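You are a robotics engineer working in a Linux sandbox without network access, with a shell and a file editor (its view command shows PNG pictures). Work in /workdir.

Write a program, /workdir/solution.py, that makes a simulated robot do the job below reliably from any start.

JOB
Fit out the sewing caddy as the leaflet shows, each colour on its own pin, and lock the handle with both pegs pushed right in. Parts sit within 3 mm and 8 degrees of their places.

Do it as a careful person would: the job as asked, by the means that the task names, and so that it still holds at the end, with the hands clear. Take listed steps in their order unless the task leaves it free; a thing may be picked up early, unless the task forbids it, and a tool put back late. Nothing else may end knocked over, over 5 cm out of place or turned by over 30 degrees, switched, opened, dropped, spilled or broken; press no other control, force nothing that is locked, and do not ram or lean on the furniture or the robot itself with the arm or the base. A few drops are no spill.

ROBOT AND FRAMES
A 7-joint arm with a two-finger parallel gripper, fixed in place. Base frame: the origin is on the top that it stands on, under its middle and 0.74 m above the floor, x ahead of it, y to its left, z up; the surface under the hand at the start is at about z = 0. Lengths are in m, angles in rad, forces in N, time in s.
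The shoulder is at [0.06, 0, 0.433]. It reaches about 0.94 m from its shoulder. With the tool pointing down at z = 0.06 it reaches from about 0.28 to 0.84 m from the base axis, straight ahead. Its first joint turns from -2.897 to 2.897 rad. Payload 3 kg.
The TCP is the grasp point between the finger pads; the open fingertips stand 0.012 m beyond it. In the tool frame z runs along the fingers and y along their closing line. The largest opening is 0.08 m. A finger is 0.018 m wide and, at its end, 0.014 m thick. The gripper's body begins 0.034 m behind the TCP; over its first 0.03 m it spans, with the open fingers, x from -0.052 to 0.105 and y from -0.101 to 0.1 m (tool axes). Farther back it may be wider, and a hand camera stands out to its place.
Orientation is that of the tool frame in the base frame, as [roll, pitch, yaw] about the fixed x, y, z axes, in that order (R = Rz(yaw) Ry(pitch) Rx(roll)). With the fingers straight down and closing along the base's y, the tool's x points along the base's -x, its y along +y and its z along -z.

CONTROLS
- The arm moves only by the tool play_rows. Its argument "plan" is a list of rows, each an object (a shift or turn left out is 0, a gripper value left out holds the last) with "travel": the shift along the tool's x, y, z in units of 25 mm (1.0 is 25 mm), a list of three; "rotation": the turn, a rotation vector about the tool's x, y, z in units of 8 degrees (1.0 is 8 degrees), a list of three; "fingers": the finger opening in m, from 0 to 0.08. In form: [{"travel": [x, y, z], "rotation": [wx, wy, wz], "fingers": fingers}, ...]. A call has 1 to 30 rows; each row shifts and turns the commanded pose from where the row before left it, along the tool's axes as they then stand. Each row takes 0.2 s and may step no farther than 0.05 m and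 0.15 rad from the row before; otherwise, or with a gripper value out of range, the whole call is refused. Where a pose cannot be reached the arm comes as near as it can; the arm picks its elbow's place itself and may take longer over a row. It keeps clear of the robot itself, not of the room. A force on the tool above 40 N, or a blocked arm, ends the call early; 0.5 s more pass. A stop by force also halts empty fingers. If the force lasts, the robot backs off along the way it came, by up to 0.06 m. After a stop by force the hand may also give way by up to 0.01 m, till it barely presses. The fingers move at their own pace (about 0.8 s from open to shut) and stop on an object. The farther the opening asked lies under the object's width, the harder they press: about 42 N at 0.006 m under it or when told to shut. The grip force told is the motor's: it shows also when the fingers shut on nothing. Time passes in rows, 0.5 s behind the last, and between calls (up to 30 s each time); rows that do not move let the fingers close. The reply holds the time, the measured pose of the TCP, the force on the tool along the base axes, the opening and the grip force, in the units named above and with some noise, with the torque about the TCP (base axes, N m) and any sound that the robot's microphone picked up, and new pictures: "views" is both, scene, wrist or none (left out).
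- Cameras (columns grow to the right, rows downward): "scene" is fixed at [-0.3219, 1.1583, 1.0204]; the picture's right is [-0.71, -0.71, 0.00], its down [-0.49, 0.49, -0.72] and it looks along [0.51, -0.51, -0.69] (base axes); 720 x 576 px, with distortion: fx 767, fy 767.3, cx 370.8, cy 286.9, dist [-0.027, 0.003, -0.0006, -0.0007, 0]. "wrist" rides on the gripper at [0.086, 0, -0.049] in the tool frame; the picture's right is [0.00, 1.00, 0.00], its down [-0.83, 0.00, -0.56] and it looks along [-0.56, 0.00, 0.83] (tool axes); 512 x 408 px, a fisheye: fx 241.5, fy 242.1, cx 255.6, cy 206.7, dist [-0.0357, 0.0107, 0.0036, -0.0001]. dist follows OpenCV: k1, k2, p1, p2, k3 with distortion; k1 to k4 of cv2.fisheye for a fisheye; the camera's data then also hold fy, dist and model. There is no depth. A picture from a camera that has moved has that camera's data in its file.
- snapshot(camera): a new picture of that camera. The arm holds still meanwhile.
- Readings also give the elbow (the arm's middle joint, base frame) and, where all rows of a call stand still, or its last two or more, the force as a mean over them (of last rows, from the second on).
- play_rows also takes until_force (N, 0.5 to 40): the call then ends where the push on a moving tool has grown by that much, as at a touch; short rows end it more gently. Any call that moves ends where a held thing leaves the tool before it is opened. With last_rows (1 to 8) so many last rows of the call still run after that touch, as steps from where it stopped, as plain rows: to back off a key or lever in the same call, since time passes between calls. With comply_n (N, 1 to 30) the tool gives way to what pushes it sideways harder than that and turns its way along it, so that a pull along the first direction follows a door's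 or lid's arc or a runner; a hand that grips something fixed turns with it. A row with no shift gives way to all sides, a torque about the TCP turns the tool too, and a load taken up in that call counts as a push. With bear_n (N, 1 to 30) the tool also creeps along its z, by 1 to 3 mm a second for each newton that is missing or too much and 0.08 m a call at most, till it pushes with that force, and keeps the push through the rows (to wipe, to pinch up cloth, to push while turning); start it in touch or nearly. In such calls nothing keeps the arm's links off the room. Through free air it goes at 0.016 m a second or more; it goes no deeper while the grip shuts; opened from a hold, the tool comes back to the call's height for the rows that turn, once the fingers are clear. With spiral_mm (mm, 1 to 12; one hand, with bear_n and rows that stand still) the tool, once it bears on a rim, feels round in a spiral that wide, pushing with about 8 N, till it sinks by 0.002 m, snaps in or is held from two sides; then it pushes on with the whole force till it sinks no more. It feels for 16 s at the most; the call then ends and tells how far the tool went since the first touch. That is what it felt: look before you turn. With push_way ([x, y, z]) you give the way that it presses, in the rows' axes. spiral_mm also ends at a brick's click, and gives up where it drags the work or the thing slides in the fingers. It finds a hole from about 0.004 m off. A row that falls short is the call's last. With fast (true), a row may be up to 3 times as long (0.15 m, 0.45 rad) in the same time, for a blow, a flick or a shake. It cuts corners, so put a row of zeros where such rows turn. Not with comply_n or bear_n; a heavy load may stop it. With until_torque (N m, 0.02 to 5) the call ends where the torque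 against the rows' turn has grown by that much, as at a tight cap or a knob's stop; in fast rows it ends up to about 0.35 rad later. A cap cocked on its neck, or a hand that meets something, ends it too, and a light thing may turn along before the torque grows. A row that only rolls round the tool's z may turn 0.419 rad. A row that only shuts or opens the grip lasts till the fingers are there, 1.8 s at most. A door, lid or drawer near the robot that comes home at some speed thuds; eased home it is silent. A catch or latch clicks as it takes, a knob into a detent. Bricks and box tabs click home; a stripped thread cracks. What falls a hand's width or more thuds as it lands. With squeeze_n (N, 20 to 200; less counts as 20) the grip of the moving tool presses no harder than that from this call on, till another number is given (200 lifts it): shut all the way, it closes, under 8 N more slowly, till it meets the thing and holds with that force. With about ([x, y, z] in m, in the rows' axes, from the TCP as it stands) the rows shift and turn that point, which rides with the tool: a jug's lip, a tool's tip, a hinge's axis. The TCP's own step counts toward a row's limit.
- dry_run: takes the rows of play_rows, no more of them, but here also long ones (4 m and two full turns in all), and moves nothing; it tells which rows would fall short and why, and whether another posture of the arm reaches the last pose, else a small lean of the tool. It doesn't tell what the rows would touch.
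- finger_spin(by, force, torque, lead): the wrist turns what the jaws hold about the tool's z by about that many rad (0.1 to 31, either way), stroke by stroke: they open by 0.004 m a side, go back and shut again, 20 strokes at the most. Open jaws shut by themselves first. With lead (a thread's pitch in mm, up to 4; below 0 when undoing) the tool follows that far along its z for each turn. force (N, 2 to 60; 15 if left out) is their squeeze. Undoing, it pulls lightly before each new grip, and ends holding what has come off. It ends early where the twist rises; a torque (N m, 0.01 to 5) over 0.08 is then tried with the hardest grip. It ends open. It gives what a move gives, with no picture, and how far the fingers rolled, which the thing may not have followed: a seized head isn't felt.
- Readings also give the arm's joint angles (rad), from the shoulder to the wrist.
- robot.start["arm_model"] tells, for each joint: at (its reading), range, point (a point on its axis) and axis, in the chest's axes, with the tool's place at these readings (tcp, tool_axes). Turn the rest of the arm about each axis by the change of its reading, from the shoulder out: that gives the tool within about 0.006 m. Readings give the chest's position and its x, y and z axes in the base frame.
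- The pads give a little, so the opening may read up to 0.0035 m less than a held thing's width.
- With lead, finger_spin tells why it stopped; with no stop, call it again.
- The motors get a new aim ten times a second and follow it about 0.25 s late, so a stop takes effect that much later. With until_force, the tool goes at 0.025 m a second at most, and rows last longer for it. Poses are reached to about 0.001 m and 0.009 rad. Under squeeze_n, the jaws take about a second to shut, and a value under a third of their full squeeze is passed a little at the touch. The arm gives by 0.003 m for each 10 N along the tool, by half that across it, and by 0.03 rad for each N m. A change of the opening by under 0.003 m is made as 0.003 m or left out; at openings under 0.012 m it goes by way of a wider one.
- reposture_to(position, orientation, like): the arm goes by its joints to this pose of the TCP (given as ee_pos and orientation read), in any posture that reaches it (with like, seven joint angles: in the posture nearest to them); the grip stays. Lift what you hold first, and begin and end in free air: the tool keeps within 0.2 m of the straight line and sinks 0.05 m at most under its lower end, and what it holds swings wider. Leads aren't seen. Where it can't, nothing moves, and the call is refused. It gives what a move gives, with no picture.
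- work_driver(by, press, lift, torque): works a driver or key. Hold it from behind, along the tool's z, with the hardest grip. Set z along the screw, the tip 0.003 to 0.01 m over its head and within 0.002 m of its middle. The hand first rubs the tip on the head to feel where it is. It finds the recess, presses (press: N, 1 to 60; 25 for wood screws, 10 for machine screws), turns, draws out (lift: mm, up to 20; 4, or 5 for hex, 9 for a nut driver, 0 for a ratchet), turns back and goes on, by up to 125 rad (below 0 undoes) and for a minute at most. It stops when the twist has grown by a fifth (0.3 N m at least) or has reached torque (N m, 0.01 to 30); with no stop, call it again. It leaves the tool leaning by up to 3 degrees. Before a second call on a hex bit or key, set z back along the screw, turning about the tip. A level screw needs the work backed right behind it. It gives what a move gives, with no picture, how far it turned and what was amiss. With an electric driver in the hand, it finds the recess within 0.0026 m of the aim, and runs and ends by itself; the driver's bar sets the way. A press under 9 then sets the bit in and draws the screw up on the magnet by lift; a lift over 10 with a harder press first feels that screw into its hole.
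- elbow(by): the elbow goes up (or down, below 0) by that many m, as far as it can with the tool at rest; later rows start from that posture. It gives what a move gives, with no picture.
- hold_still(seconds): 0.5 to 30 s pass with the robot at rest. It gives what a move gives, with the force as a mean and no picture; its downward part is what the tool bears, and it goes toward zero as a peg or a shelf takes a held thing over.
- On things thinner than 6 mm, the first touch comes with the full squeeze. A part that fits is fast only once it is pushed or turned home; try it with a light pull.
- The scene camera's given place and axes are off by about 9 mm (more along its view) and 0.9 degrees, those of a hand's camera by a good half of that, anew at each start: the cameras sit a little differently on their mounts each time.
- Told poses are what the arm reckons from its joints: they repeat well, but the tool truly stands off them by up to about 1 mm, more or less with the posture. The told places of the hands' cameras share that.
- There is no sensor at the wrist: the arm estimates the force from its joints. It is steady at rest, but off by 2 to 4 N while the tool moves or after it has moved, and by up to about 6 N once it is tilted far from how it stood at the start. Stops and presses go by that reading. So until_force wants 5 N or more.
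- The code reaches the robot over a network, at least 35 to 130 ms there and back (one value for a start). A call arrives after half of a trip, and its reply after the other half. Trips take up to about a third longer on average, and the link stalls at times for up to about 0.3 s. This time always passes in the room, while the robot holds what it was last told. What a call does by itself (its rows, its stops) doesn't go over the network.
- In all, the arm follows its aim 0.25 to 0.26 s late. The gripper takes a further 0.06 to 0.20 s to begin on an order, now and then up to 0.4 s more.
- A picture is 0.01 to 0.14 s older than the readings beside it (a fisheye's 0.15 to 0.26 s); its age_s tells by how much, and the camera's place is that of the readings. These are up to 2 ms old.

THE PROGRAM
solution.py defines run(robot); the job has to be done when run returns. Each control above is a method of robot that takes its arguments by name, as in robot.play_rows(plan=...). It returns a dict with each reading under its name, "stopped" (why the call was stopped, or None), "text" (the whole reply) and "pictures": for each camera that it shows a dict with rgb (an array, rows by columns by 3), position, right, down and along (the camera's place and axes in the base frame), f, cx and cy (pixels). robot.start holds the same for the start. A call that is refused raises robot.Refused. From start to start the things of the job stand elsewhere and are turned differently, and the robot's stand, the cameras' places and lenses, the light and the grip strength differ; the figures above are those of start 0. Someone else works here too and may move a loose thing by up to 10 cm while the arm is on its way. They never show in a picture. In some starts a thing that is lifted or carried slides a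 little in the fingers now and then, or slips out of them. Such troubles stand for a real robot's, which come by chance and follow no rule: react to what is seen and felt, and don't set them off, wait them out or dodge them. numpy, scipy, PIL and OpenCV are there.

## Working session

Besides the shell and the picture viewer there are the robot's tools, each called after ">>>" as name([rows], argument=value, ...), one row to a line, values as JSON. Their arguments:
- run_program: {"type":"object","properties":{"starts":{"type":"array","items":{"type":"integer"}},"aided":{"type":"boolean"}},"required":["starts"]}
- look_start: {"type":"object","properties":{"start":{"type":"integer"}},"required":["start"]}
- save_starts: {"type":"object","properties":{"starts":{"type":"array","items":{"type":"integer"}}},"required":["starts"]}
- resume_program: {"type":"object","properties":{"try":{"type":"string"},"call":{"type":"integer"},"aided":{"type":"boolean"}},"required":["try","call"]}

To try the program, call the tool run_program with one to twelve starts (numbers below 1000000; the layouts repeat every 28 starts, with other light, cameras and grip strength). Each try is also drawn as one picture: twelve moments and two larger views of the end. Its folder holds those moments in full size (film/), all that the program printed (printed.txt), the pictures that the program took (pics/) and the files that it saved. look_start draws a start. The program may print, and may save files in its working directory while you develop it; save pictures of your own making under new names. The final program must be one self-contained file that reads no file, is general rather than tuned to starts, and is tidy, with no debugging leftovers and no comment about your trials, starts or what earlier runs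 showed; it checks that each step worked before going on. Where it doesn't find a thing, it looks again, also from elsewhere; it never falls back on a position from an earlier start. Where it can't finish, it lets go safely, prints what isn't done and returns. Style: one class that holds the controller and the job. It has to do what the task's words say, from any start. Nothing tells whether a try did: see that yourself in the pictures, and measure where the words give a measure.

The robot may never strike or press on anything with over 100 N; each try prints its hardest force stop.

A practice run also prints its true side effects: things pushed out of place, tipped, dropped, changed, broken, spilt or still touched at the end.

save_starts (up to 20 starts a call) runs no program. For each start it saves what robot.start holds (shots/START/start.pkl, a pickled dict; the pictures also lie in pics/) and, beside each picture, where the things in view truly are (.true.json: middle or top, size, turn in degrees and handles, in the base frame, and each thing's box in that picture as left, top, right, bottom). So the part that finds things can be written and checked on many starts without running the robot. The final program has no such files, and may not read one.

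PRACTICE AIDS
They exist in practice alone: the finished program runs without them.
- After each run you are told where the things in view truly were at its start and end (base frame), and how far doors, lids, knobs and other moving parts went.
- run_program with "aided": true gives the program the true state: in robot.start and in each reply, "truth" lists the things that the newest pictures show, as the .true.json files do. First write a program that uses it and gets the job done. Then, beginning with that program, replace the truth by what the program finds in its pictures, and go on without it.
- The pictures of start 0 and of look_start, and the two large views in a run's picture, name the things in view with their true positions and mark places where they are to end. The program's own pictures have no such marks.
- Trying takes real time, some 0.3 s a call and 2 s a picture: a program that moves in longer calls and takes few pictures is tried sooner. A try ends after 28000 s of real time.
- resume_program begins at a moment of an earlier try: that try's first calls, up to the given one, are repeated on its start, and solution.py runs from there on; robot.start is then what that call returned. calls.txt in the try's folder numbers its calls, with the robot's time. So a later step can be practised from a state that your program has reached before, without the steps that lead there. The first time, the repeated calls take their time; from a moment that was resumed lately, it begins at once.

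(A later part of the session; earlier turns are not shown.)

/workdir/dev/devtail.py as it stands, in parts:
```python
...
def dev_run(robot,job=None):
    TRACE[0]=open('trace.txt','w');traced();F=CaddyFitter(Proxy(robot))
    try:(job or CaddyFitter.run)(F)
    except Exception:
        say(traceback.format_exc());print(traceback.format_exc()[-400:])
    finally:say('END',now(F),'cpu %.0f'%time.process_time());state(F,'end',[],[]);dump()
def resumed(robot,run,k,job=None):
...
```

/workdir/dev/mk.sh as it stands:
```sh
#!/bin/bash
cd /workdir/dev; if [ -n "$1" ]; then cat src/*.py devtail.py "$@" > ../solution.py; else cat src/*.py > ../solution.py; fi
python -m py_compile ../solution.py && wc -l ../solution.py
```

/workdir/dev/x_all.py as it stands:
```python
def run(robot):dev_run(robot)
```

```bash
cd /workdir/dev; cat src/40_fit.py src/42_find.py src/45_look.py
```

```text
    # ------------------------------------------------------------ seeing

    def view_of(self, picture, on_hand=True):
        """Prepares a picture. For the hand's camera, its told place and the tool's reading are averaged."""
        light = cv2.GaussianBlur((picture["rgb"].astype(np.float32) / 255) ** GAMMA, (0, 0), 0.6)
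        tool = blend(self.tool, told_camera(picture) @ inverse(self.told_mount), 0.5) if on_hand else self.tool
        tones = tones_of(light)
        if on_hand not in self.tints:
            self.tints[on_hand] = mat_tone(tones)
        return SimpleNamespace(
            lens=picture, light=light, tones=tones - self.tints[on_hand], grain=grain_of(light), on_hand=on_hand,
            tool=tool, opening=self.opening, nudge=np.zeros(6),
            slack=slack(0.2, 0.2, 0.07, 0.07) if on_hand else slack(10, 15, 1, 1))

    def look(self):
        """A picture of the hand's camera, taken at rest."""
        self.lead([self.aim] * 2, views="wrist")
        return self.view_of(self.reply["pictures"]["wrist"])

    def camera(self, view):
        return (view.tool @ self.mount if view.on_hand else told_camera(view.lens)) @ twist(view.nudge)

    @staticmethod
    def placed(item, view):
        return view.tool @ item.pose if item.held else item.pose

    def in_sight(self, points, view):
        """Which points lie in the picture and behind no known thing."""
        camera, lens = self.camera(view), view.lens
        pixels, eye = project(lens, camera, points), camera[:3, 3]
        seen = ((pixels > 4) & (pixels < np.array(view.light.shape[1::-1]) - 5)).all(1)
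        if view.on_hand:
            seen &= norm(pixels - (lens["cx"], lens["cy"]), axis=1) < 1.01 * lens["f"]
        screens = [(other.shape, self.placed(other, view)) for other in self.things
                   if other.pose is not None and other is not self.table and other is not self.rests]
        for shape, where in screens + [(BODY, view.tool), (fingers(view.opening), view.tool)]:
            rays = points[seen] - eye
            seen[seen] = cast(shape, where, eye, unit(rays))[0] > norm(rays, axis=1) - 1.5 * MM
        return seen

    def edges(self, item, view, spacing=3.5):
        """The visible points and directions of a thing's outline, about `spacing` pixels apart."""
        if item is self.caddy:
            self.follow_caddy()
        where, eye = self.placed(item, view), self.camera(view)[:3, 3]
        away = max(norm(apply(where, item.shape.middle) - eye), 1.2 * item.shape.radius)
        points, tangents = outline(item.shape, where, eye, spacing * away / view.lens["f"])
        points = apply(where, points)
        seen = self.in_sight(points, view)
        return points[seen], tangents[seen] @ where[:3, :3].T

    def match(self, view, camera, points, tangents, reach):
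        """Finds the best edge within `reach` pixels across each outline point.

        Gives how far it is, how that changes as the point moves, and how much it is to be trusted.
        """
        pixels = project(view.lens, camera, points)
        spans = (project(view.lens, camera, points[:, None] + 1e-6 * np.eye(3)) - pixels[:, None]) / 1e-6
        ways = unit((spans * tangents[..., None]).sum(1))
        normals = ways[:, ::-1] * (1, -1)
        ticks = np.arange(-reach - 1, reach + 1.01, 0.5)
        lines = pixels[:, None] + ticks[:, None] * normals[:, None]
        profile = sum(sample(view.light, lines + side * ways[:, None]) for side in (-1.2, 0, 1.2)) / 3
        profile /= (profile.mean((1, 2), keepdims=True) + 0.003) ** 0.7
        slope = norm(profile[:, 2:] - profile[:, :-2], axis=2)
        before, peak, after = slope[:, :-2], slope[:, 1:-1], slope[:, 2:]
        merit = peak * (peak >= before) * (peak > after) * np.exp(-2 * (ticks[2:-2] / reach) ** 2)
        best = np.arange(len(points)), merit.argmax(1)
        between = 0.25 * (before - after)[best] / ((before - 2 * peak + after)[best] - 1e-9)
        offsets = ticks[2:-2][best[1]] + np.clip(between, -0.5, 0.5)
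        trust = np.clip((peak[best] - 0.04) / 0.16, 0, 1) * (merit[best] > 0) / (1 + (4 * offsets / reach) ** 2)
        return offsets, (spans * normals[:, None]).sum(2), trust

    def refine(self, slacks, views, reaches=(4, 3, 2, 1.5), calibrate=False):
        """Fits things, given as pairs with their slack, to the edges in the views.

        With `calibrate`, the place of the hand's camera is fitted too, helped by the finger pads.
        """
        sigma = np.concatenate([given for _, given in slacks] + [view.slack for view in views]
                               + [slack(6, 8, 0.7, 0.7) if calibrate else FIXED])
        moved = np.array([np.zeros(6) for _ in slacks] + [view.nudge for view in views] + [np.zeros(6)])
        for reach in reaches:
            normal, pull = np.diag(sigma ** -2), -moved.ravel() / sigma ** 2
            pivots = [pose(place=apply(item.pose, item.shape.middle) * (not item.held)) for item, _ in slacks]
            for j, view in enumerate(views, len(slacks)):
                marks = [(*self.edges(item, view), i, item.held) for i, (item, _) in enumerate(slacks)]
                if calibrate and view.on_hand:
                    points, tangents = pad_edges(view.opening)
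                    marks.append((apply(view.tool, points), tangents @ view.tool[:3, :3].T, None, True))
                for points, tangents, i, held in marks:
                    camera = view.tool @ self.mount if held and view.on_hand else self.camera(view)
                    offsets, slopes, trust = self.match(view, camera, points, tangents, reach)
                    jacobian = np.zeros((len(points), len(moved), 6))
                    if i is not None:
                        jacobian[:, i] = levers(view.tool @ pivots[i] if held else pivots[i], points, slopes)
                    jacobian[:, j] = -levers(camera, points, slopes) * (not held)
                    jacobian[:, -1] = -levers(camera, points, slopes) * view.on_hand
                    jacobian = jacobian.reshape(-1, len(sigma))
                    normal += jacobian.T @ (jacobian * trust[:, None])
                    pull += jacobian.T @ (trust * offsets)
            steps = np.linalg.solve(normal, pull).reshape(-1, 6)
            moved += steps
            for (item, _), pivot, step in zip(slacks, pivots, steps):
                item.pose = pivot @ twist(step) @ inverse(pivot) @ item.pose
            for view, nudge in zip(views, moved[len(slacks):]):
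                view.nudge = nudge.copy()
            self.mount = self.mount @ twist(steps[-1])

    # ------------------------------------------------------------ finding

    def colour_match(self, item, view, offsets):
        """How well a thing's faces show their colours, less what shows of its own colour around it."""
        camera, where, shape = self.camera(view), self.placed(item, view), item.shape
        eye, middle = camera[:3, 3], apply(where, shape.middle)
        rays = unit(apply(along(middle - eye, middle), DISC * shape.radius) - eye)
        depth, faces = cast(shape, where, eye, rays)
        spots = eye + rays * np.where(faces < 0, norm(middle - eye), depth)[:, None]
        seen = self.in_sight(spots, view)
        spots, faces, rays = spots[seen], faces[seen], rays[seen]
        if shape is THIMBLE:
            dull = mirrored(shape, where, spots, faces, rays)[:, 2] < 0
            faces[dull & (np.array(shape.colours)[faces] == "shine")] = -1
        tones = sample(view.tones, project(view.lens, camera, spots + offsets[:, None]))
        colours = np.array([COLOURS[name] for name in shape.colours])
        inside = likeness(tones[:, faces >= 0], colours[faces[faces >= 0]]).sum(1)
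        beside = likeness(tones[:, faces < 0], np.array(COLOURS[item.mark[0]])).sum(1) if item.mark else 0
        return inside / ((faces >= 0).sum() + beside + 1)

    def agreement(self, item, views, offsets=np.zeros((1, 3)), by_edges=0.5):
        """How well the views show the thing, from 0 to 1, with its pose shifted by each of the offsets.

        A divider's short edges count more: only they tell where it is along its length.
        """
        edge, colour, count = np.zeros(len(offsets)), np.zeros(len(offsets)), 0
        for view in views:
            points, tangents = self.edges(item, view, max(2.5, 60 * item.shape.radius))
            if len(points) > 4:
                camera = self.camera(view)
                ahead, pixels = (project(view.lens, camera, points + step * tangents) for step in (1e-5, 0))
                dx, dy = unit(ahead - pixels).T
                grain = sample(view.grain, project(view.lens, camera, points + offsets[:, None]))
                weights = 1 + 3 * ("divider" in item.name) * (np.abs(tangents @ self.placed(item, view)[:3, 0]) < 0.5)
                edge += (grain * np.c_[dx * dx - dy * dy, 2 * dx * dy]).sum(2) @ weights
                colour += self.colour_match(item, view, offsets) * weights.sum()
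                count += weights.sum()
        return np.maximum(edge, 0) ** by_edges * colour ** (1 - by_edges) / (count + 6 * len(views) + 1)

    def best_of(self, item, views, guesses, offsets, keep=3, by_edges=0.5):
        """Tries the guesses, each shifted by all the offsets, and gives the best poses."""
        tried = []
        for item.pose in guesses:
            scores = self.agreement(item, views, offsets, by_edges)
            tried.append((scores.max(), shift(*offsets[scores.argmax()]) @ item.pose))
        return [where for _, where in sorted(tried, key=lambda pair: -pair[0])[:keep]]

    def polish(self, item, views, guesses, freedom):
        """Fits the thing from each guess and keeps the best; gives its agreement."""
        fitted = []
        for item.pose in guesses:
            self.refine([(item, freedom)], views, (5, 4, 3, 2))
            fitted.append((self.agreement(item, views)[0], item.pose))
        score, item.pose = max(fitted, key=lambda pair: pair[0])
        return score

    def ground_plan(self, views, heights):
        """Level grids round the robot, and a function that tells how the views agree on a colour there."""
        grid = np.stack(np.meshgrid(*GROUND, heights, indexing="ij"), -1)
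        points, sightings, voters = grid.reshape(-1, 3), [], np.full(grid.size // 3, 0.5)
        within = self.mat.pose is None or distance(WORKPLACE, self.mat.pose, points) < 0
        for view in views:
            camera = self.camera(view)
            near = np.flatnonzero(within & (norm(points - camera[:3, 3], axis=1) < (0.55 if view.on_hand else 3)))
            near = near[self.in_sight(points[near], view)]
            sightings.append((near, sample(view.tones, project(view.lens, camera, points[near]))))
            voters[near] += 1

        def votes(colour):
            total = np.zeros(len(points))
            for seen, tones in sightings:
                total[seen] += likeness(tones, np.array(COLOURS[colour]))
            return (total / voters).reshape(grid.shape[:3]).max(2)

        return grid[:, :, 0] * (1, 1, 0), votes

    @staticmethod
    def best_oblong(grid, evidence, half, hollow=(0, 0)):
        """The level pose at which an oblong of this half length and width, less a hollow, covers most evidence."""
        ticks = np.arange(-round(norm(half) / CELL), round(norm(half) / CELL) + 1) * CELL
        window, fits = np.dstack(np.meshgrid(ticks, ticks, indexing="ij")), []
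        for spin in (turn("z", angle) for angle in np.arange(0, 180, 1.5) * DEG):
            outer, inner = ((np.abs(window @ spin[:2, :2]) < size).all(2).astype(float) for size in (half, hollow))
            sums = cv2.filter2D(evidence, -1, outer - inner)
            fits.append((sums.max(), shift(*grid.reshape(-1, 3)[sums.argmax()]) @ spin))
        return max(fits, key=lambda fit: fit[0])[1]

    def find_mat(self, views):
        """Finds the mat and, by the leaflet on it, which way it faces; gives the lesser agreement."""
        self.set_mat(None)
        grid, votes = self.ground_plan(views, [MAT_TOP * MM])
        evidence, fits = votes("mat") - 0.7 * votes("table") - 0.05, []
        for where in self.best_oblong(grid, evidence, MAT.boxes[1, 1, :2]) @ HALF_TURNS:
            self.set_mat(where)
            fits.append((min(self.agreement(item, views, by_edges=0)[0] for item in (self.mat, self.leaflet)), where))
        score, where = max(fits, key=lambda fit: fit[0])
        self.set_mat(where)
        return score

    def set_mat(self, where):
        self.mat.pose = self.table.pose = self.rests.pose = where
        self.leaflet.pose = None if where is None else where @ LEAFLET_ON_MAT

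    def find_caddy(self, views):
        """Finds the caddy afresh by its rim, the same way round as before if it is known; tells whether it shows."""
        last, self.caddy.pose = self.caddy.pose, None
        self.follow_caddy()
        grid, votes = self.ground_plan(views, [MAT_TOP * MM + CADDY_OUTSIDE[2] - 3 * MM])
        places = self.best_oblong(grid, ridges(votes("walnut")), CADDY_OUTSIDE[:2], CADDY_INSIDE) @ HALF_TURNS
        guesses = [shift(z=7.5 * MM) @ place @ turn("z", k * DEG) for place in places for k in (-3, 0, 3)
                   if last is None or gap(place, last)[1] < 90 * DEG]
        guesses = self.best_of(self.caddy, views, guesses, 3 * SQUARE)
        score = self.polish(self.caddy, views, guesses, slack(5, 3, 2, 3))
        if score < SEEN:
            self.caddy.pose = last
        self.follow_caddy()
        return score >= SEEN

    def follow_caddy(self):
        for part in self.parts:
            if part.fitted is not None:
                part.pose = None if self.caddy.pose is None else self.caddy.pose @ part.fitted

    def find_pads(self, views):
        """Sets the hand's camera roughly, so that the dark pads show where they should."""
        ticks = np.arange(-15, 15.1, 1.5) * MM
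        offsets, contrast = np.array(list(product(ticks, repeat=3))), 0
        for view in views:
            points = pad_edges(view.opening)[0] - offsets[:, None]
            outer, inner = (sample(view.tones[..., 2], project(view.lens, self.mount, points + side * PAD_NORMALS))
                            for side in SIDES)
            contrast = contrast + (outer - inner).mean(1)
        self.mount = shift(*offsets[contrast.argmax()]) @ self.mount
        self.refine([], views, (3, 2), calibrate=True)

    def ground(self, points):
        """How high the table, the mat, its rests or the caddy are at these points."""
        eye = points.mean(0) + 3 * UP
        rays = unit(points - eye)
        return eye[2] + rays[:, 2] * np.min([cast(item.shape, item.pose, eye, rays)[0]
                                             for item in (self.table, self.mat, self.rests, self.caddy)], 0)

    def rested(self, part, axis, place):
        """The pose of a small part with its axis that way, its mark over the place and its foot on the ground."""
        where = along(axis, place - part.mark[1] * MM * axis)
        return shift(z=self.ground(place[None])[0] - apply(where, part.points)[:, 2].min()) @ where

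    def vacant(self, places, heights):
        """Which places have no known part, nor the leaflet or the robot's stand, at any of these heights."""
        columns = np.array([places + height * UP for height in heights])
        return np.all([distance(other.shape, other.pose, columns, 0.01).min(0) > 4 * MM for other in self.obstacles()
                       if other.name not in ("table", "mat", "rests", "caddy")], 0)

    def on_mat(self, points):
        return distance(MAT, self.mat.pose, points * (1, 1, 0) + 7 * MM * UP) < 0

    def over_caddy(self, points):
        return (np.abs(apply(inverse(self.caddy.pose), points)[..., :2]) < CADDY_INSIDE).all(-1)

    def blobs(self, part, grid, votes):
        """The places where a small part's colour shows most as a patch of its size, clear of known things."""
        votes, size = cv2.GaussianBlur(votes(part.mark[0]), (0, 0), 0.7), round(part.shape.radius / CELL) + 1
        ring = cv2.circle(np.zeros((2 * size + 1,) * 2, np.uint8), (size, size), size, 1)
        votes, places = (votes - 0.85 * cv2.dilate(votes, ring)).ravel(), grid.reshape(-1, 3)
        votes *= self.vacant(places, np.arange(0.012, 0.1, 0.015)) * (1 - 0.6 * self.over_caddy(places))
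        for _ in range(5):
            best = votes.argmax()
            yield places[best], votes[best]
            votes[norm(places - places[best], axis=1) < 18 * MM] = 0

    def fit_small(self, part, views, place):
        """Fits a small part in any attitude that it could keep at this place; gives its agreement."""
        rough = [self.rested(part, axis, place) for axis in [UP, *SPINS[::3, :3, 0]]]
        mark = part.mark[1] * MM * UP
        place = apply(self.best_of(part, views, rough, 6 * SQUARE, keep=1, by_edges=0.2)[0], mark)
        level = np.ptp(self.ground(place + part.shape.radius * SPINS[:, :3, 0])) < 2 * MM
        guesses = [self.rested(part, axis, place) for axis in ATTITUDES[:2 + len(SPINS) if level else None]]
        fits = []
        for guess in self.best_of(part, views, guesses, 2.5 * CUBE, keep=4):
            score, axis = self.polish(part, views, [guess], LOOSE), part.pose[:3, 2]
            if abs(axis[2]) > np.cos((30 if level else 6) * DEG):
                upright = self.rested(part, UP * np.sign(axis[2]), apply(part.pose, mark))
                score = self.polish(part, views, [upright], RESTING)
            elif abs(axis[2]) > 0.25:
                score *= 0.6 if level else 0.9
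            if distance(CADDY, self.caddy.pose, apply(part.pose, part.points)).min() < -3 * MM:
                score *= 0.5
            if part.shape is PEG and self.over_caddy(part.pose[:3, 3]):
                score *= 0.6
            where, part.pose = part.pose, None
            fits.append((score * self.vacant(apply(where, [mark]), [0])[0], where))
        score, part.pose = max(fits, key=lambda fit: fit[0])
        return score

    def find_small(self, part, views, plan):
        """Tries the part's last place, then the likeliest patches of its colour; gives the best agreement."""
        fits, places = [], list(self.blobs(part, *plan))
        if part.last is not None:
            places.insert(0, (apply(part.last, part.mark[1] * MM * UP) * (1, 1, 0), max(places[0][1], 0.01)))
        for place, strength in places:
            if fits and (fits[-1][0] > SURE or strength < 0.25 * fits[0][2]):
                break
            fits.append((self.fit_small(part, views, place), part.pose, strength))
        score, part.pose, _ = max(fits, key=lambda fit: fit[0] * max(fit[2], 0) ** 0.2)
        return score

    def fit_long(self, part, views, guesses, freedom):
        """The agreement and pose of a long part's best fit from these guesses; it may not run through a thing."""
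        score = self.polish(part, views, guesses, freedom)
        core = apply(part.pose, part.points * (1, 0, 1))
        overlap = sum((distance(other.shape, other.pose, core) < -1.5 * MM).mean()
                      for other in self.obstacles() if other is not part and other is not self.rests)
        return score * max(1 - 4 * overlap, 0), part.pose

    def fit_standing(self, part, views, guess):
        guesses = [guess @ turn("z", k * DEG) for k in (-4, -2, 0, 2, 4)]
        return self.fit_long(part, views, self.best_of(part, views, guesses, 2.5 * SQUARE, keep=2), slack(3, 1, 1, 2))

    def fit_tumbled(self, part, views, standing):
        """Fits a long part that has fallen over near this standing pose, or on to something there."""
        middle = shift(*part.shape.middle)
        centre = standing @ shift(z=0.06)
        guesses = [centre @ turn("z", yaw * DEG) @ turn("x", roll * DEG) @ inverse(middle)
                   for yaw in range(-21, 22, 3) for roll in (0, 30, -30, 60, -60, 75, -75, 90, -90, 105, -105)]
        offsets = np.array(list(product([0], range(-90, 91, 4), range(-57, 4, 4)))) * MM @ standing[:3, :3].T
        slides = np.array(list(product(range(-44, 45, 2), (-2, 0, 2), (-2, 0, 2)))) * MM @ standing[:3, :3].T
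        fits = []
        for rough in self.best_of(part, views, guesses, offsets, keep=6, by_edges=0.3):
            rough = shift(z=max(-apply(rough, part.points)[:, 2].min(), 0)) @ rough
            guesses = [rough @ middle @ turn("y", y * DEG) @ turn("z", z * DEG) @ flip @ inverse(middle)
                       for y, z in [(0, 0), *product((-5, -1.5, 1.5, 5), repeat=2)] for flip in (np.eye(4), FLIP)]
            fits.append(self.fit_long(part, views, self.best_of(part, views, guesses, slides, keep=2), LOOSE))
        return max(fits, key=lambda fit: fit[0])

    def find_long(self, part, views):
        """Finds a divider or the handle standing in its rest or under its last place; else anywhere, or fallen."""
        places = [self.mat.pose @ part.rest]
        if part.last is not None:
            places.append(shift(*apply(part.last, part.shape.middle)[:2], MAT_TOP * MM)
                          @ turn("z", np.arctan2(*part.last[1::-1, 0])))
        fits = [self.fit_standing(part, views, place) for place in places]
        if part.last is not None:
            fits.append(self.fit_long(part, views, self.best_of(part, views, [part.last], 2 * CUBE, keep=1), LOOSE))
        if max(score for score, _ in fits) < SURE:
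            part.pose = None
            top = MAT_TOP * MM + part.points[:, 2].max() - 5 * MM
            grid, votes = self.ground_plan(views, [top])
            evidence = votes(part.shape.colours[0]) * self.vacant(grid, [top]) * self.on_mat(grid)
            where = self.best_oblong(grid, ridges(evidence), (part.points[:, 0].max(), 5 * MM))
            fits.append(self.fit_standing(part, views, shift(z=MAT_TOP * MM) @ where))
        if max(score for score, _ in fits) < SURE:
            fits.append(self.fit_tumbled(part, views, places[-1]))
        score, part.pose = max(fits, key=lambda fit: fit[0])
        return score

    def fit_seated(self, part, views):
        """Fits a part as being in its seat at any depth, a divider also with one end up; gives its agreement."""
        seat = self.caddy.pose @ part.seat
        axis, tips = seat[:3, 2], np.linspace(-0.5, 0.5, 9) * part.entry / part.points[:, 0].max()
        guesses = [seat @ shift(z=4 * MM) @ turn("y", tip) for tip in (tips if "divider" in part.name else [0])]
        guesses = self.best_of(part, views, guesses, np.arange(-4, part.entry / MM)[:, None] * MM * axis, keep=2)
        score = self.polish(part, views, guesses, np.r_[0.4 * MM + 3 * MM * np.abs(axis), [2 * DEG] * 3])
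        if "divider" in part.name and self.off_seat(part)[1] > part.entry - 5 * MM:
            slides = np.arange(-20, 21)[:, None] * MM * part.pose[:3, 0]
            score = self.polish(part, views, self.best_of(part, views, [part.pose], slides, keep=1), RESTING)
        return score

    def find_parts(self, parts, views):
        """Finds these parts in the views; those that don't show are left without a pose."""
        for part in parts:
            part.pose = None
        plan = self.ground_plan(views, np.array([12, 25, 45, 70]) * MM)
        for part in sorted(parts, key=lambda part: -part.shape.radius):
            fits = [(self.find_small(part, views, plan) if part.mark else self.find_long(part, views), part.pose)]
            if part.last is not None and gap(part.last, self.caddy.pose @ part.seat)[0] < part.entry + 0.03:
                fits.append((1.2 * self.fit_seated(part, views), part.pose))
            score, where = max(fits, key=lambda fit: fit[0])
            part.sure = score > SURE and abs(where[2, 2]) > 0.99 and part.shape is not THIMBLE
            part.pose, part.last = (where, where) if score > SEEN else (None, part.last)

    def track(self, item, views, ways, freedom):
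        """Refits a thing that may have slid a little along these ways; gives its agreement."""
        offsets = np.array(list(product(range(-9, 10), repeat=len(ways)))) @ ways * 1.5 * MM
        scores = self.agreement(item, views, offsets @ views[0].tool[:3, :3].T if item.held else offsets)
        slid = shift(*offsets[scores.argmax()]) @ item.pose
        score = self.polish(item, views, [item.pose], freedom)
        stayed = item.pose
        if gap(slid, stayed)[0] > 2.5 * MM:
            if (better := self.polish(item, views, [slid], np.maximum(freedom, RESTING))) > 1.12 * score:
                return better
        item.pose = stayed
        return score

    # ------------------------------------------------------------ looking round

    def look_at(self, target, away, side, slope):
        """A list of one picture of a level frame's origin, from that side; empty if the hand can't get there."""
        ray = (target @ turn("z", side * DEG) @ turn("y", slope * DEG))[:3, 2]
        goals = along(-ray, target[:3, 3] + away * ray) @ SPINS @ inverse(GAZE)
        cost, joints = self.rate(goals[:, None], self.opening)
        cost += 0.15 * np.abs(joints - self.joints).max(1)
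        for best in np.argsort(cost)[:3]:
            if np.isfinite(cost[best]) and self.reach(goals[best], joints[best]):
                return [self.look()]
        return []

    def look_round(self, point, away):
        target = pose(self.mat.pose[:3, :3], point)
        return [view for side in (-45, 45, 135, 225)
                for view in self.look_at(target, away, side, 30) or self.look_at(target, away + 0.03, side, 10)]

    def tour(self):
        """Pictures of the whole workplace; the fingers' changing gap helps to place the camera."""
        views = []
        for ((x, y), away, side, slope), opening in zip(TOUR, TOUR_OPENINGS):
            if abs(opening - self.opening) > 5 * MM:
                self.grip(opening)
            views += self.look_at(self.mat.pose @ shift(x * MM, y * MM, 0.02), away * MM, side, slope)
        require(len(views) > 3, "the hand cannot get round the mat")
        return views

    def locate_mat(self):
        """Finds the mat in the scene's picture, with the arm moved aside if need be."""
        picture = self.robot.start["pictures"]["scene"]
        for aside in (0.25, -0.25, 0, None):
            self.tints.clear()
            if self.find_mat([self.view_of(picture, on_hand=False)]) > 0.12:
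                return
            self.set_mat(None)
            require(aside is not None, "the mat is not to be seen")
            goal = shift(*HUB) @ shift(0, aside, 0.4) @ turn("y", np.pi)
            self.travel(goal, self.postures(goal[None])[0][0])
            picture = self.robot.snapshot(camera="scene")["pictures"]["scene"]

    def survey(self):
        """Finds the mat, the caddy and the parts, and learns how the hand's camera sits."""
        self.locate_mat()
        for part in self.parts:
            part.pose = None if part.mark else self.mat.pose @ part.rest
        views = self.tour()
        self.find_pads(views)
        require(self.find_mat(views) > 0.12, "the mat is not to be seen from the hand")
        guesses = [self.mat.pose @ turn("z", k * DEG) for k in (-1, 0, 1)]
        self.polish(self.mat, views, self.best_of(self.mat, views, guesses, 3 * SQUARE, keep=1), slack(5, 0.3, 0.1, 1))
        self.set_mat(self.mat.pose)
        require(self.find_caddy(views), "the caddy is not to be seen")
        self.refine([(self.caddy, slack(3, 2, 2, 1))], views, (4, 3, 2, 1.5), calibrate=True)
        for peg in self.parts[-2:]:
            peg.last = self.mat.pose @ peg.rest
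        self.find_parts(self.parts, views)
        self.pair_pegs()
        return True

    def pair_pegs(self):
        """Gives each peg the seat at its own end of the caddy."""
        one, other = self.parts[-2:]
        ends = [0 if peg.pose is None else (inverse(self.caddy.pose) @ peg.pose)[0, 3] for peg in (one, other)]
        if ends[0] < ends[1]:
            one.seat, other.seat = other.seat, one.seat

    def lose(self, part, why):
        part.last, part.pose, part.sure = part.pose, None, False
        raise RuntimeError(f"the {part.name} {why}")

    def search(self, part):
        """Looks round a part's last place, then over the mat, then round the rest of the table."""
        self.grip(0.08)
        if part.last is not None:
            target = apply(part.last, part.shape.middle) * (1, 1, 0) + 0.02 * UP
            away = part.shape.radius + (0.2 if part.pose is None else 0.14)
            self.find_parts([part], self.look_round(target, away))
        if part.pose is None:
            self.find_parts([part], self.tour())
        for place in apply(self.mat.pose, OUTSKIRTS):
            if part.pose is None:
                self.find_parts([part], self.look_round(place, 0.27))
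        require(part.pose is not None, f"the {part.name} is not to be seen")

    def check_caddy(self, views):
        """Refits the caddy, or finds it anew if it has been moved."""
        last = self.caddy.pose
        if self.track(self.caddy, views, np.eye(3)[:2], STEADY) < SEEN:
            self.caddy.pose = last
            self.move(shift(z=max(0.2 - self.aim[2, 3], 0.03)) @ self.aim)
            self.find_caddy(self.look_round(last[:3, 3], 0.33))
            raise RuntimeError("the caddy was not where it had been")
        self.follow_caddy()
```

```bash
ls /tmp/bash_jobs.1000/09045347952c/; cat /tmp/f0 /tmp/f1 | sort -n | cut -c1-330; ps aux | grep fake.py | head
```

```text
pid
stderr
stdout
waiter
0 fitted 16 calls 490 looks 106 t 878 cpu 177 | handle 1+2.6(t40)+1.8+e7; DOWN [-60  35] t0; peg 1+3.3(t6)+2.5+e0 |  | The caddy is fitted out and its handle locked.
1 fitted 16 calls 491 looks 106 t 878 cpu 189 | handle 0+1.0(t10)+0.1+e7; DOWN [-20  35] t0; peg 2+4.2(t12)+2.1+e0; peg 0+6.3(t13)+1.1+e0 |  | The caddy is fitted out and its handle locked.
2 fitted 16 calls 488 looks 106 t 880 cpu 194 | handle 0+0.4(t0)+0.0+e7; DOWN [-20  35] t0; peg 2+8.1(t15)+1.7+e0 |  | The caddy is fitted out and its handle locked.
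3 fitted 16 calls 517 looks 112 t 928 cpu 216 | handle 1+2.6(t40)+1.8+e7; DOWN [-60  35] t0; peg 3+0.9(t2)+0.6+e7; DOWN [243 -75] t90 |  | The caddy is fitted out and its handle locked.
4 fitted 16 calls 548 looks 118 t 981 cpu 253 | handle 1+2.6(t40)+1.8+e7; DOWN [-20  35] t0; peg 5+2.7(t5)+0.1+e7; DOWN [280 -45] t90; peg 3+0.1(t5)+0.6+e7; DOWN [263 -55] t90 |  | The caddy is fitted out and its handle locked.
5 fitted 16 calls 489 looks 106 t 878 cpu 174 | handle 0+1.0(t10)+0.1+e7; DOWN [-20  35] t0 |  | The caddy is fitted out and its handle locked.
6 fitted 16 calls 526 looks 116 t 944 cpu 206 | handle 0+1.0(t10)+0.1+e7; DOWN [ 0 35] t0; needle case 1+4.2(t45)+2.3+e0; peg 3+1.9(t7)+0.1+e7; DOWN [183 -75] t90 |  | The caddy is fitted out and its handle locked.
7 fitted 16 calls 578 looks 123 t 1049 cpu 327 | tour 9; DOWN [-20  35] t0; thimble 1+1.9(t26)+3.4+e8; DOWN [-280 -163] t12; [45.  0.] inf/inf; [ 0. 45.] 0.8/inf; [-45.   0.] 4.4/17.3; [ -0. -45.] 0.1/inf; peg 3+6.5(t30)+0.5+e7; DOWN [230 -48] t90 |  | The caddy is fitted out and its handle locked.
8 fitted 16 calls 507 looks 110 t 902 cpu 177 | handle 0+1.0(t10)+0.1+e7; DOWN [-20  35] t0 |  | The caddy is fitted out and its handle locked.
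9 fitted 16 calls 488 looks 106 t 880 cpu 172 | handle 1+2.6(t40)+1.8+e7; DOWN [-60  35] t0 |  | The caddy is fitted out and its handle locked.
10 fitted 16 calls 573 looks 126 t 1022 cpu 260 | handle 0+1.0(t10)+0.1+e7; DOWN [ 0 35] t0; needle case 1+4.8(t46)+2.3+e0; peg 3+3.1(t15)+0.1+e7; DOWN [270 -48] t90; peg 3+0.2(t2)+0.6+e7; DOWN [-280 -245] t90 |  | The caddy is fitted out and its handle locked.
11 fitted 16 calls 521 looks 112 t 934 cpu 237 | handle 1+2.6(t40)+1.8+e7; DOWN [-60  35] t0; thimble 1+2.2(t17)+2.9+e12; DOWN [ 284 -167] t22; peg 2+5.2(t10)+3.2+e0 |  | The caddy is fitted out and its handle locked.
agent    11663  0.0  0.0   4320  2680 ?        S    12:42   0:00 grep fake.py
```

```bash
ls /tmp/bash_jobs.1000/09045347952c/; cat /tmp/f0 /tmp/f1 | sort -n | tail -n +13 | cut -c1-300; ps aux | grep fake.py | head -3 | cut -c1-150
```

```text
pid
stderr
stdout
waiter
12 fitted 16 calls 607 looks 132 t 1090 cpu 374 | handle 1+2.6(t40)+1.8+e7; DOWN [ 0 35] t0; thimble 1+2.7(t45)+7.4+e14; DOWN [ 194 -115] t106; thimble 1+0.9(t20)+2.9+e18; DOWN [ 176 -107] t22; peg 2+7.6(t13)+0.4+e7; DOWN [180 -85] t90; [45.  0.] inf/inf; [ 0. 45.] 0.5/7.8; [-45.   0.] 4.1/inf; [ -0
13 fitted 16 calls 487 looks 106 t 878 cpu 152 | handle 1+2.5(t40)+1.8+e7; DOWN [-60  35] t0 |  | The caddy is fitted out and its handle locked.
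14 fitted 16 calls 560 looks 122 t 997 cpu 428 | handle 0+0.7(t10)+0.1+e7; DOWN [-60  35] t0; green reel 1+4.5(t48)+1.8+e7; DOWN [-320  -65] t0; peg 3+4.2(t16)+0.1+e7; DOWN [270 -28] t90 |  | The caddy is fitted out and its handle locked.
15 fitted 16 calls 499 looks 110 t 889 cpu 297 | handle 0+1.1(t10)+0.1+e7; DOWN [-20  35] t0; bobbin 0+10.2(t20)+3.1+e0 | {'bobbin insert:tips/caddy': -0.5} | The caddy is fitted out and its handle locked.
16 fitted 16 calls 562 looks 122 t 1010 cpu 454 | handle 1+2.6(t40)+1.8+e7; DOWN [-60  35] t0; green reel 1+3.8(t49)+1.8+e7; DOWN [-300 -145] t0; peg 0+4.4(t2)+2.5+e0; peg 3+2.0(t3)+0.1+e7; DOWN [263 -55] t90 |  | The caddy is fitted out and its handle locked.
17 fitted 16 calls 530 looks 116 t 947 cpu 391 | handle 0+1.0(t10)+0.1+e7; DOWN [-20  35] t0; peg 3+8.4(t18)+3.6+e7; DOWN [297 -55] t90 | {'peg down:tips/mat': -0.5} | The caddy is fitted out and its handle locked.
18 fitted 16 calls 519 looks 112 t 926 cpu 329 | handle 0+1.0(t10)+0.1+e7; DOWN [ 0 35] t0; peg 3+2.7(t2)+0.6+e7; DOWN [163 -95] t90 |  | The caddy is fitted out and its handle locked.
19 fitted 16 calls 519 looks 112 t 935 cpu 329 | handle 1+2.6(t40)+1.8+e7; DOWN [-60  35] t0; thimble 1+1.7(t20)+2.9+e10; DOWN [276  33] t22 |  | Trying again: there is no clear way for the arm.
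20 fitted 16 calls 552 looks 120 t 993 cpu 434 | handle 0+0.6(t20)+0.5+e7; DOWN [ 0 35] t0; thimble 1+6.5(t40)+0.9+e10; DOWN [-284 -147] t22; [45.  0.] inf/inf; [ 0. 45.] 0.4/14.0; [-45.   0.] inf/inf; [ -0. -45.] 0.1/inf; peg 2+7.7(t5)+1.7+e0 |  | The caddy is fitted out and its handle locked.
21 fitted 16 calls 489 looks 106 t 882 cpu 293 | handle 1+1.8(t40)+1.8+e7; DOWN [ 0 35] t0; peg 2+7.2(t6)+1.7+e0 |  | The caddy is fitted out and its handle locked.
22 fitted 16 calls 514 looks 112 t 930 cpu 359 | handle 0+0.6(t20)+0.4+e7; DOWN [ 0 15] t0; peg 2+11.6(t7)+1.7+e0; peg 3+0.0(t0)+0.6+e7; DOWN [-280 -245] t90 |  | The caddy is fitted out and its handle locked.
23 fitted 16 calls 592 looks 128 t 1054 cpu 568 | handle 0+1.0(t10)+0.1+e7; DOWN [-20  35] t0; needle case 0+0.3(t0)+0.0+e7; DOWN [260  -5] t0; thimble 1+3.7(t48)+7.0+e16; DOWN [-260  -76] t106; thimble 1+1.1(t20)+3.8+e18; DOWN [-322  -61] t22 |  | The caddy is fitted out and its handle locked.
25 fitted 16 calls 527 looks 116 t 944 cpu 318 | handle 0+1.1(t10)+0.1+e7; DOWN [-20  35] t0; peg 2+2.2(t10)+0.4+e7; DOWN [183 -75] t90 |  | The caddy is fitted out and its handle locked.
agent    12377  0.0  0.0   4320  2632 ?        S    13:24   0:00 grep fake.py
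```

```bash
cd /workdir/dev; sed -i "s/finally:say('END',now(F),'cpu %.0f'%time.process_time())/finally:say('END',now(F),'cpu %.0f'%time.process_time(),'rss %.0f'%(__import__('resource').getrusage(0).ru_maxrss\/1e3))/" devtail.py; grep -n "rss" devtail.py | cut -c1-200; ./mk.sh x_all.py; cp -r src /tmp/src_ctx10; sleep 420; cat /tmp/f0 /tmp/f1 | sort -n | tail -n 4 | cut -c1-300; cat /tmp/f0 /tmp/f1 | grep -v "fitted 16"; grep -h "Trying" /tmp/f0 /tmp/f1 | cut -c1-20; ls /tmp/bash_jobs.1000/09045347952c/
```

```text
93:    finally:say('END',now(F),'cpu %.0f'%time.process_time(),'rss %.0f'%(__import__('resource').getrusage(0).ru_maxrss/1e3));state(F,'end',[],[]);dump()
1818 ../solution.py
23 fitted 16 calls 592 looks 128 t 1054 cpu 568 | handle 0+1.0(t10)+0.1+e7; DOWN [-20  35] t0; needle case 0+0.3(t0)+0.0+e7; DOWN [260  -5] t0; thimble 1+3.7(t48)+7.0+e16; DOWN [-260  -76] t106; thimble 1+1.1(t20)+3.8+e18; DOWN [-322  -61] t22 |  | The caddy is fitted out and its handle locked.
24 fitted 16 calls 593 looks 128 t 1057 cpu 474 | handle 1+2.6(t40)+1.8+e7; DOWN [-20  35] t0; blue reel 1+4.7(t19)+5.4+e7; DOWN [-160 -205] t0; peg 2+1.3(t18)+1.3+e7; DOWN [283 -55] t90; peg 2+1.0(t18)+1.3+e7; DOWN [283 -55] t90 | {'peg take:load/peg': -4.9} | The caddy is fitted out and its handle
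25 fitted 16 calls 527 looks 116 t 944 cpu 318 | handle 0+1.1(t10)+0.1+e7; DOWN [-20  35] t0; peg 2+2.2(t10)+0.4+e7; DOWN [183 -75] t90 |  | The caddy is fitted out and its handle locked.
27 fitted 16 calls 498 looks 110 t 899 cpu 307 | handle 0+1.0(t10)+0.1+e7; DOWN [ 0 35] t0; needle case 1+4.2(t45)+2.3+e0; peg 2+6.7(t11)+1.7+e0 |  | The caddy is fitted out and its handle locked.
19 fitted 16 calls 5
pid
stderr
stdout
waiter
```

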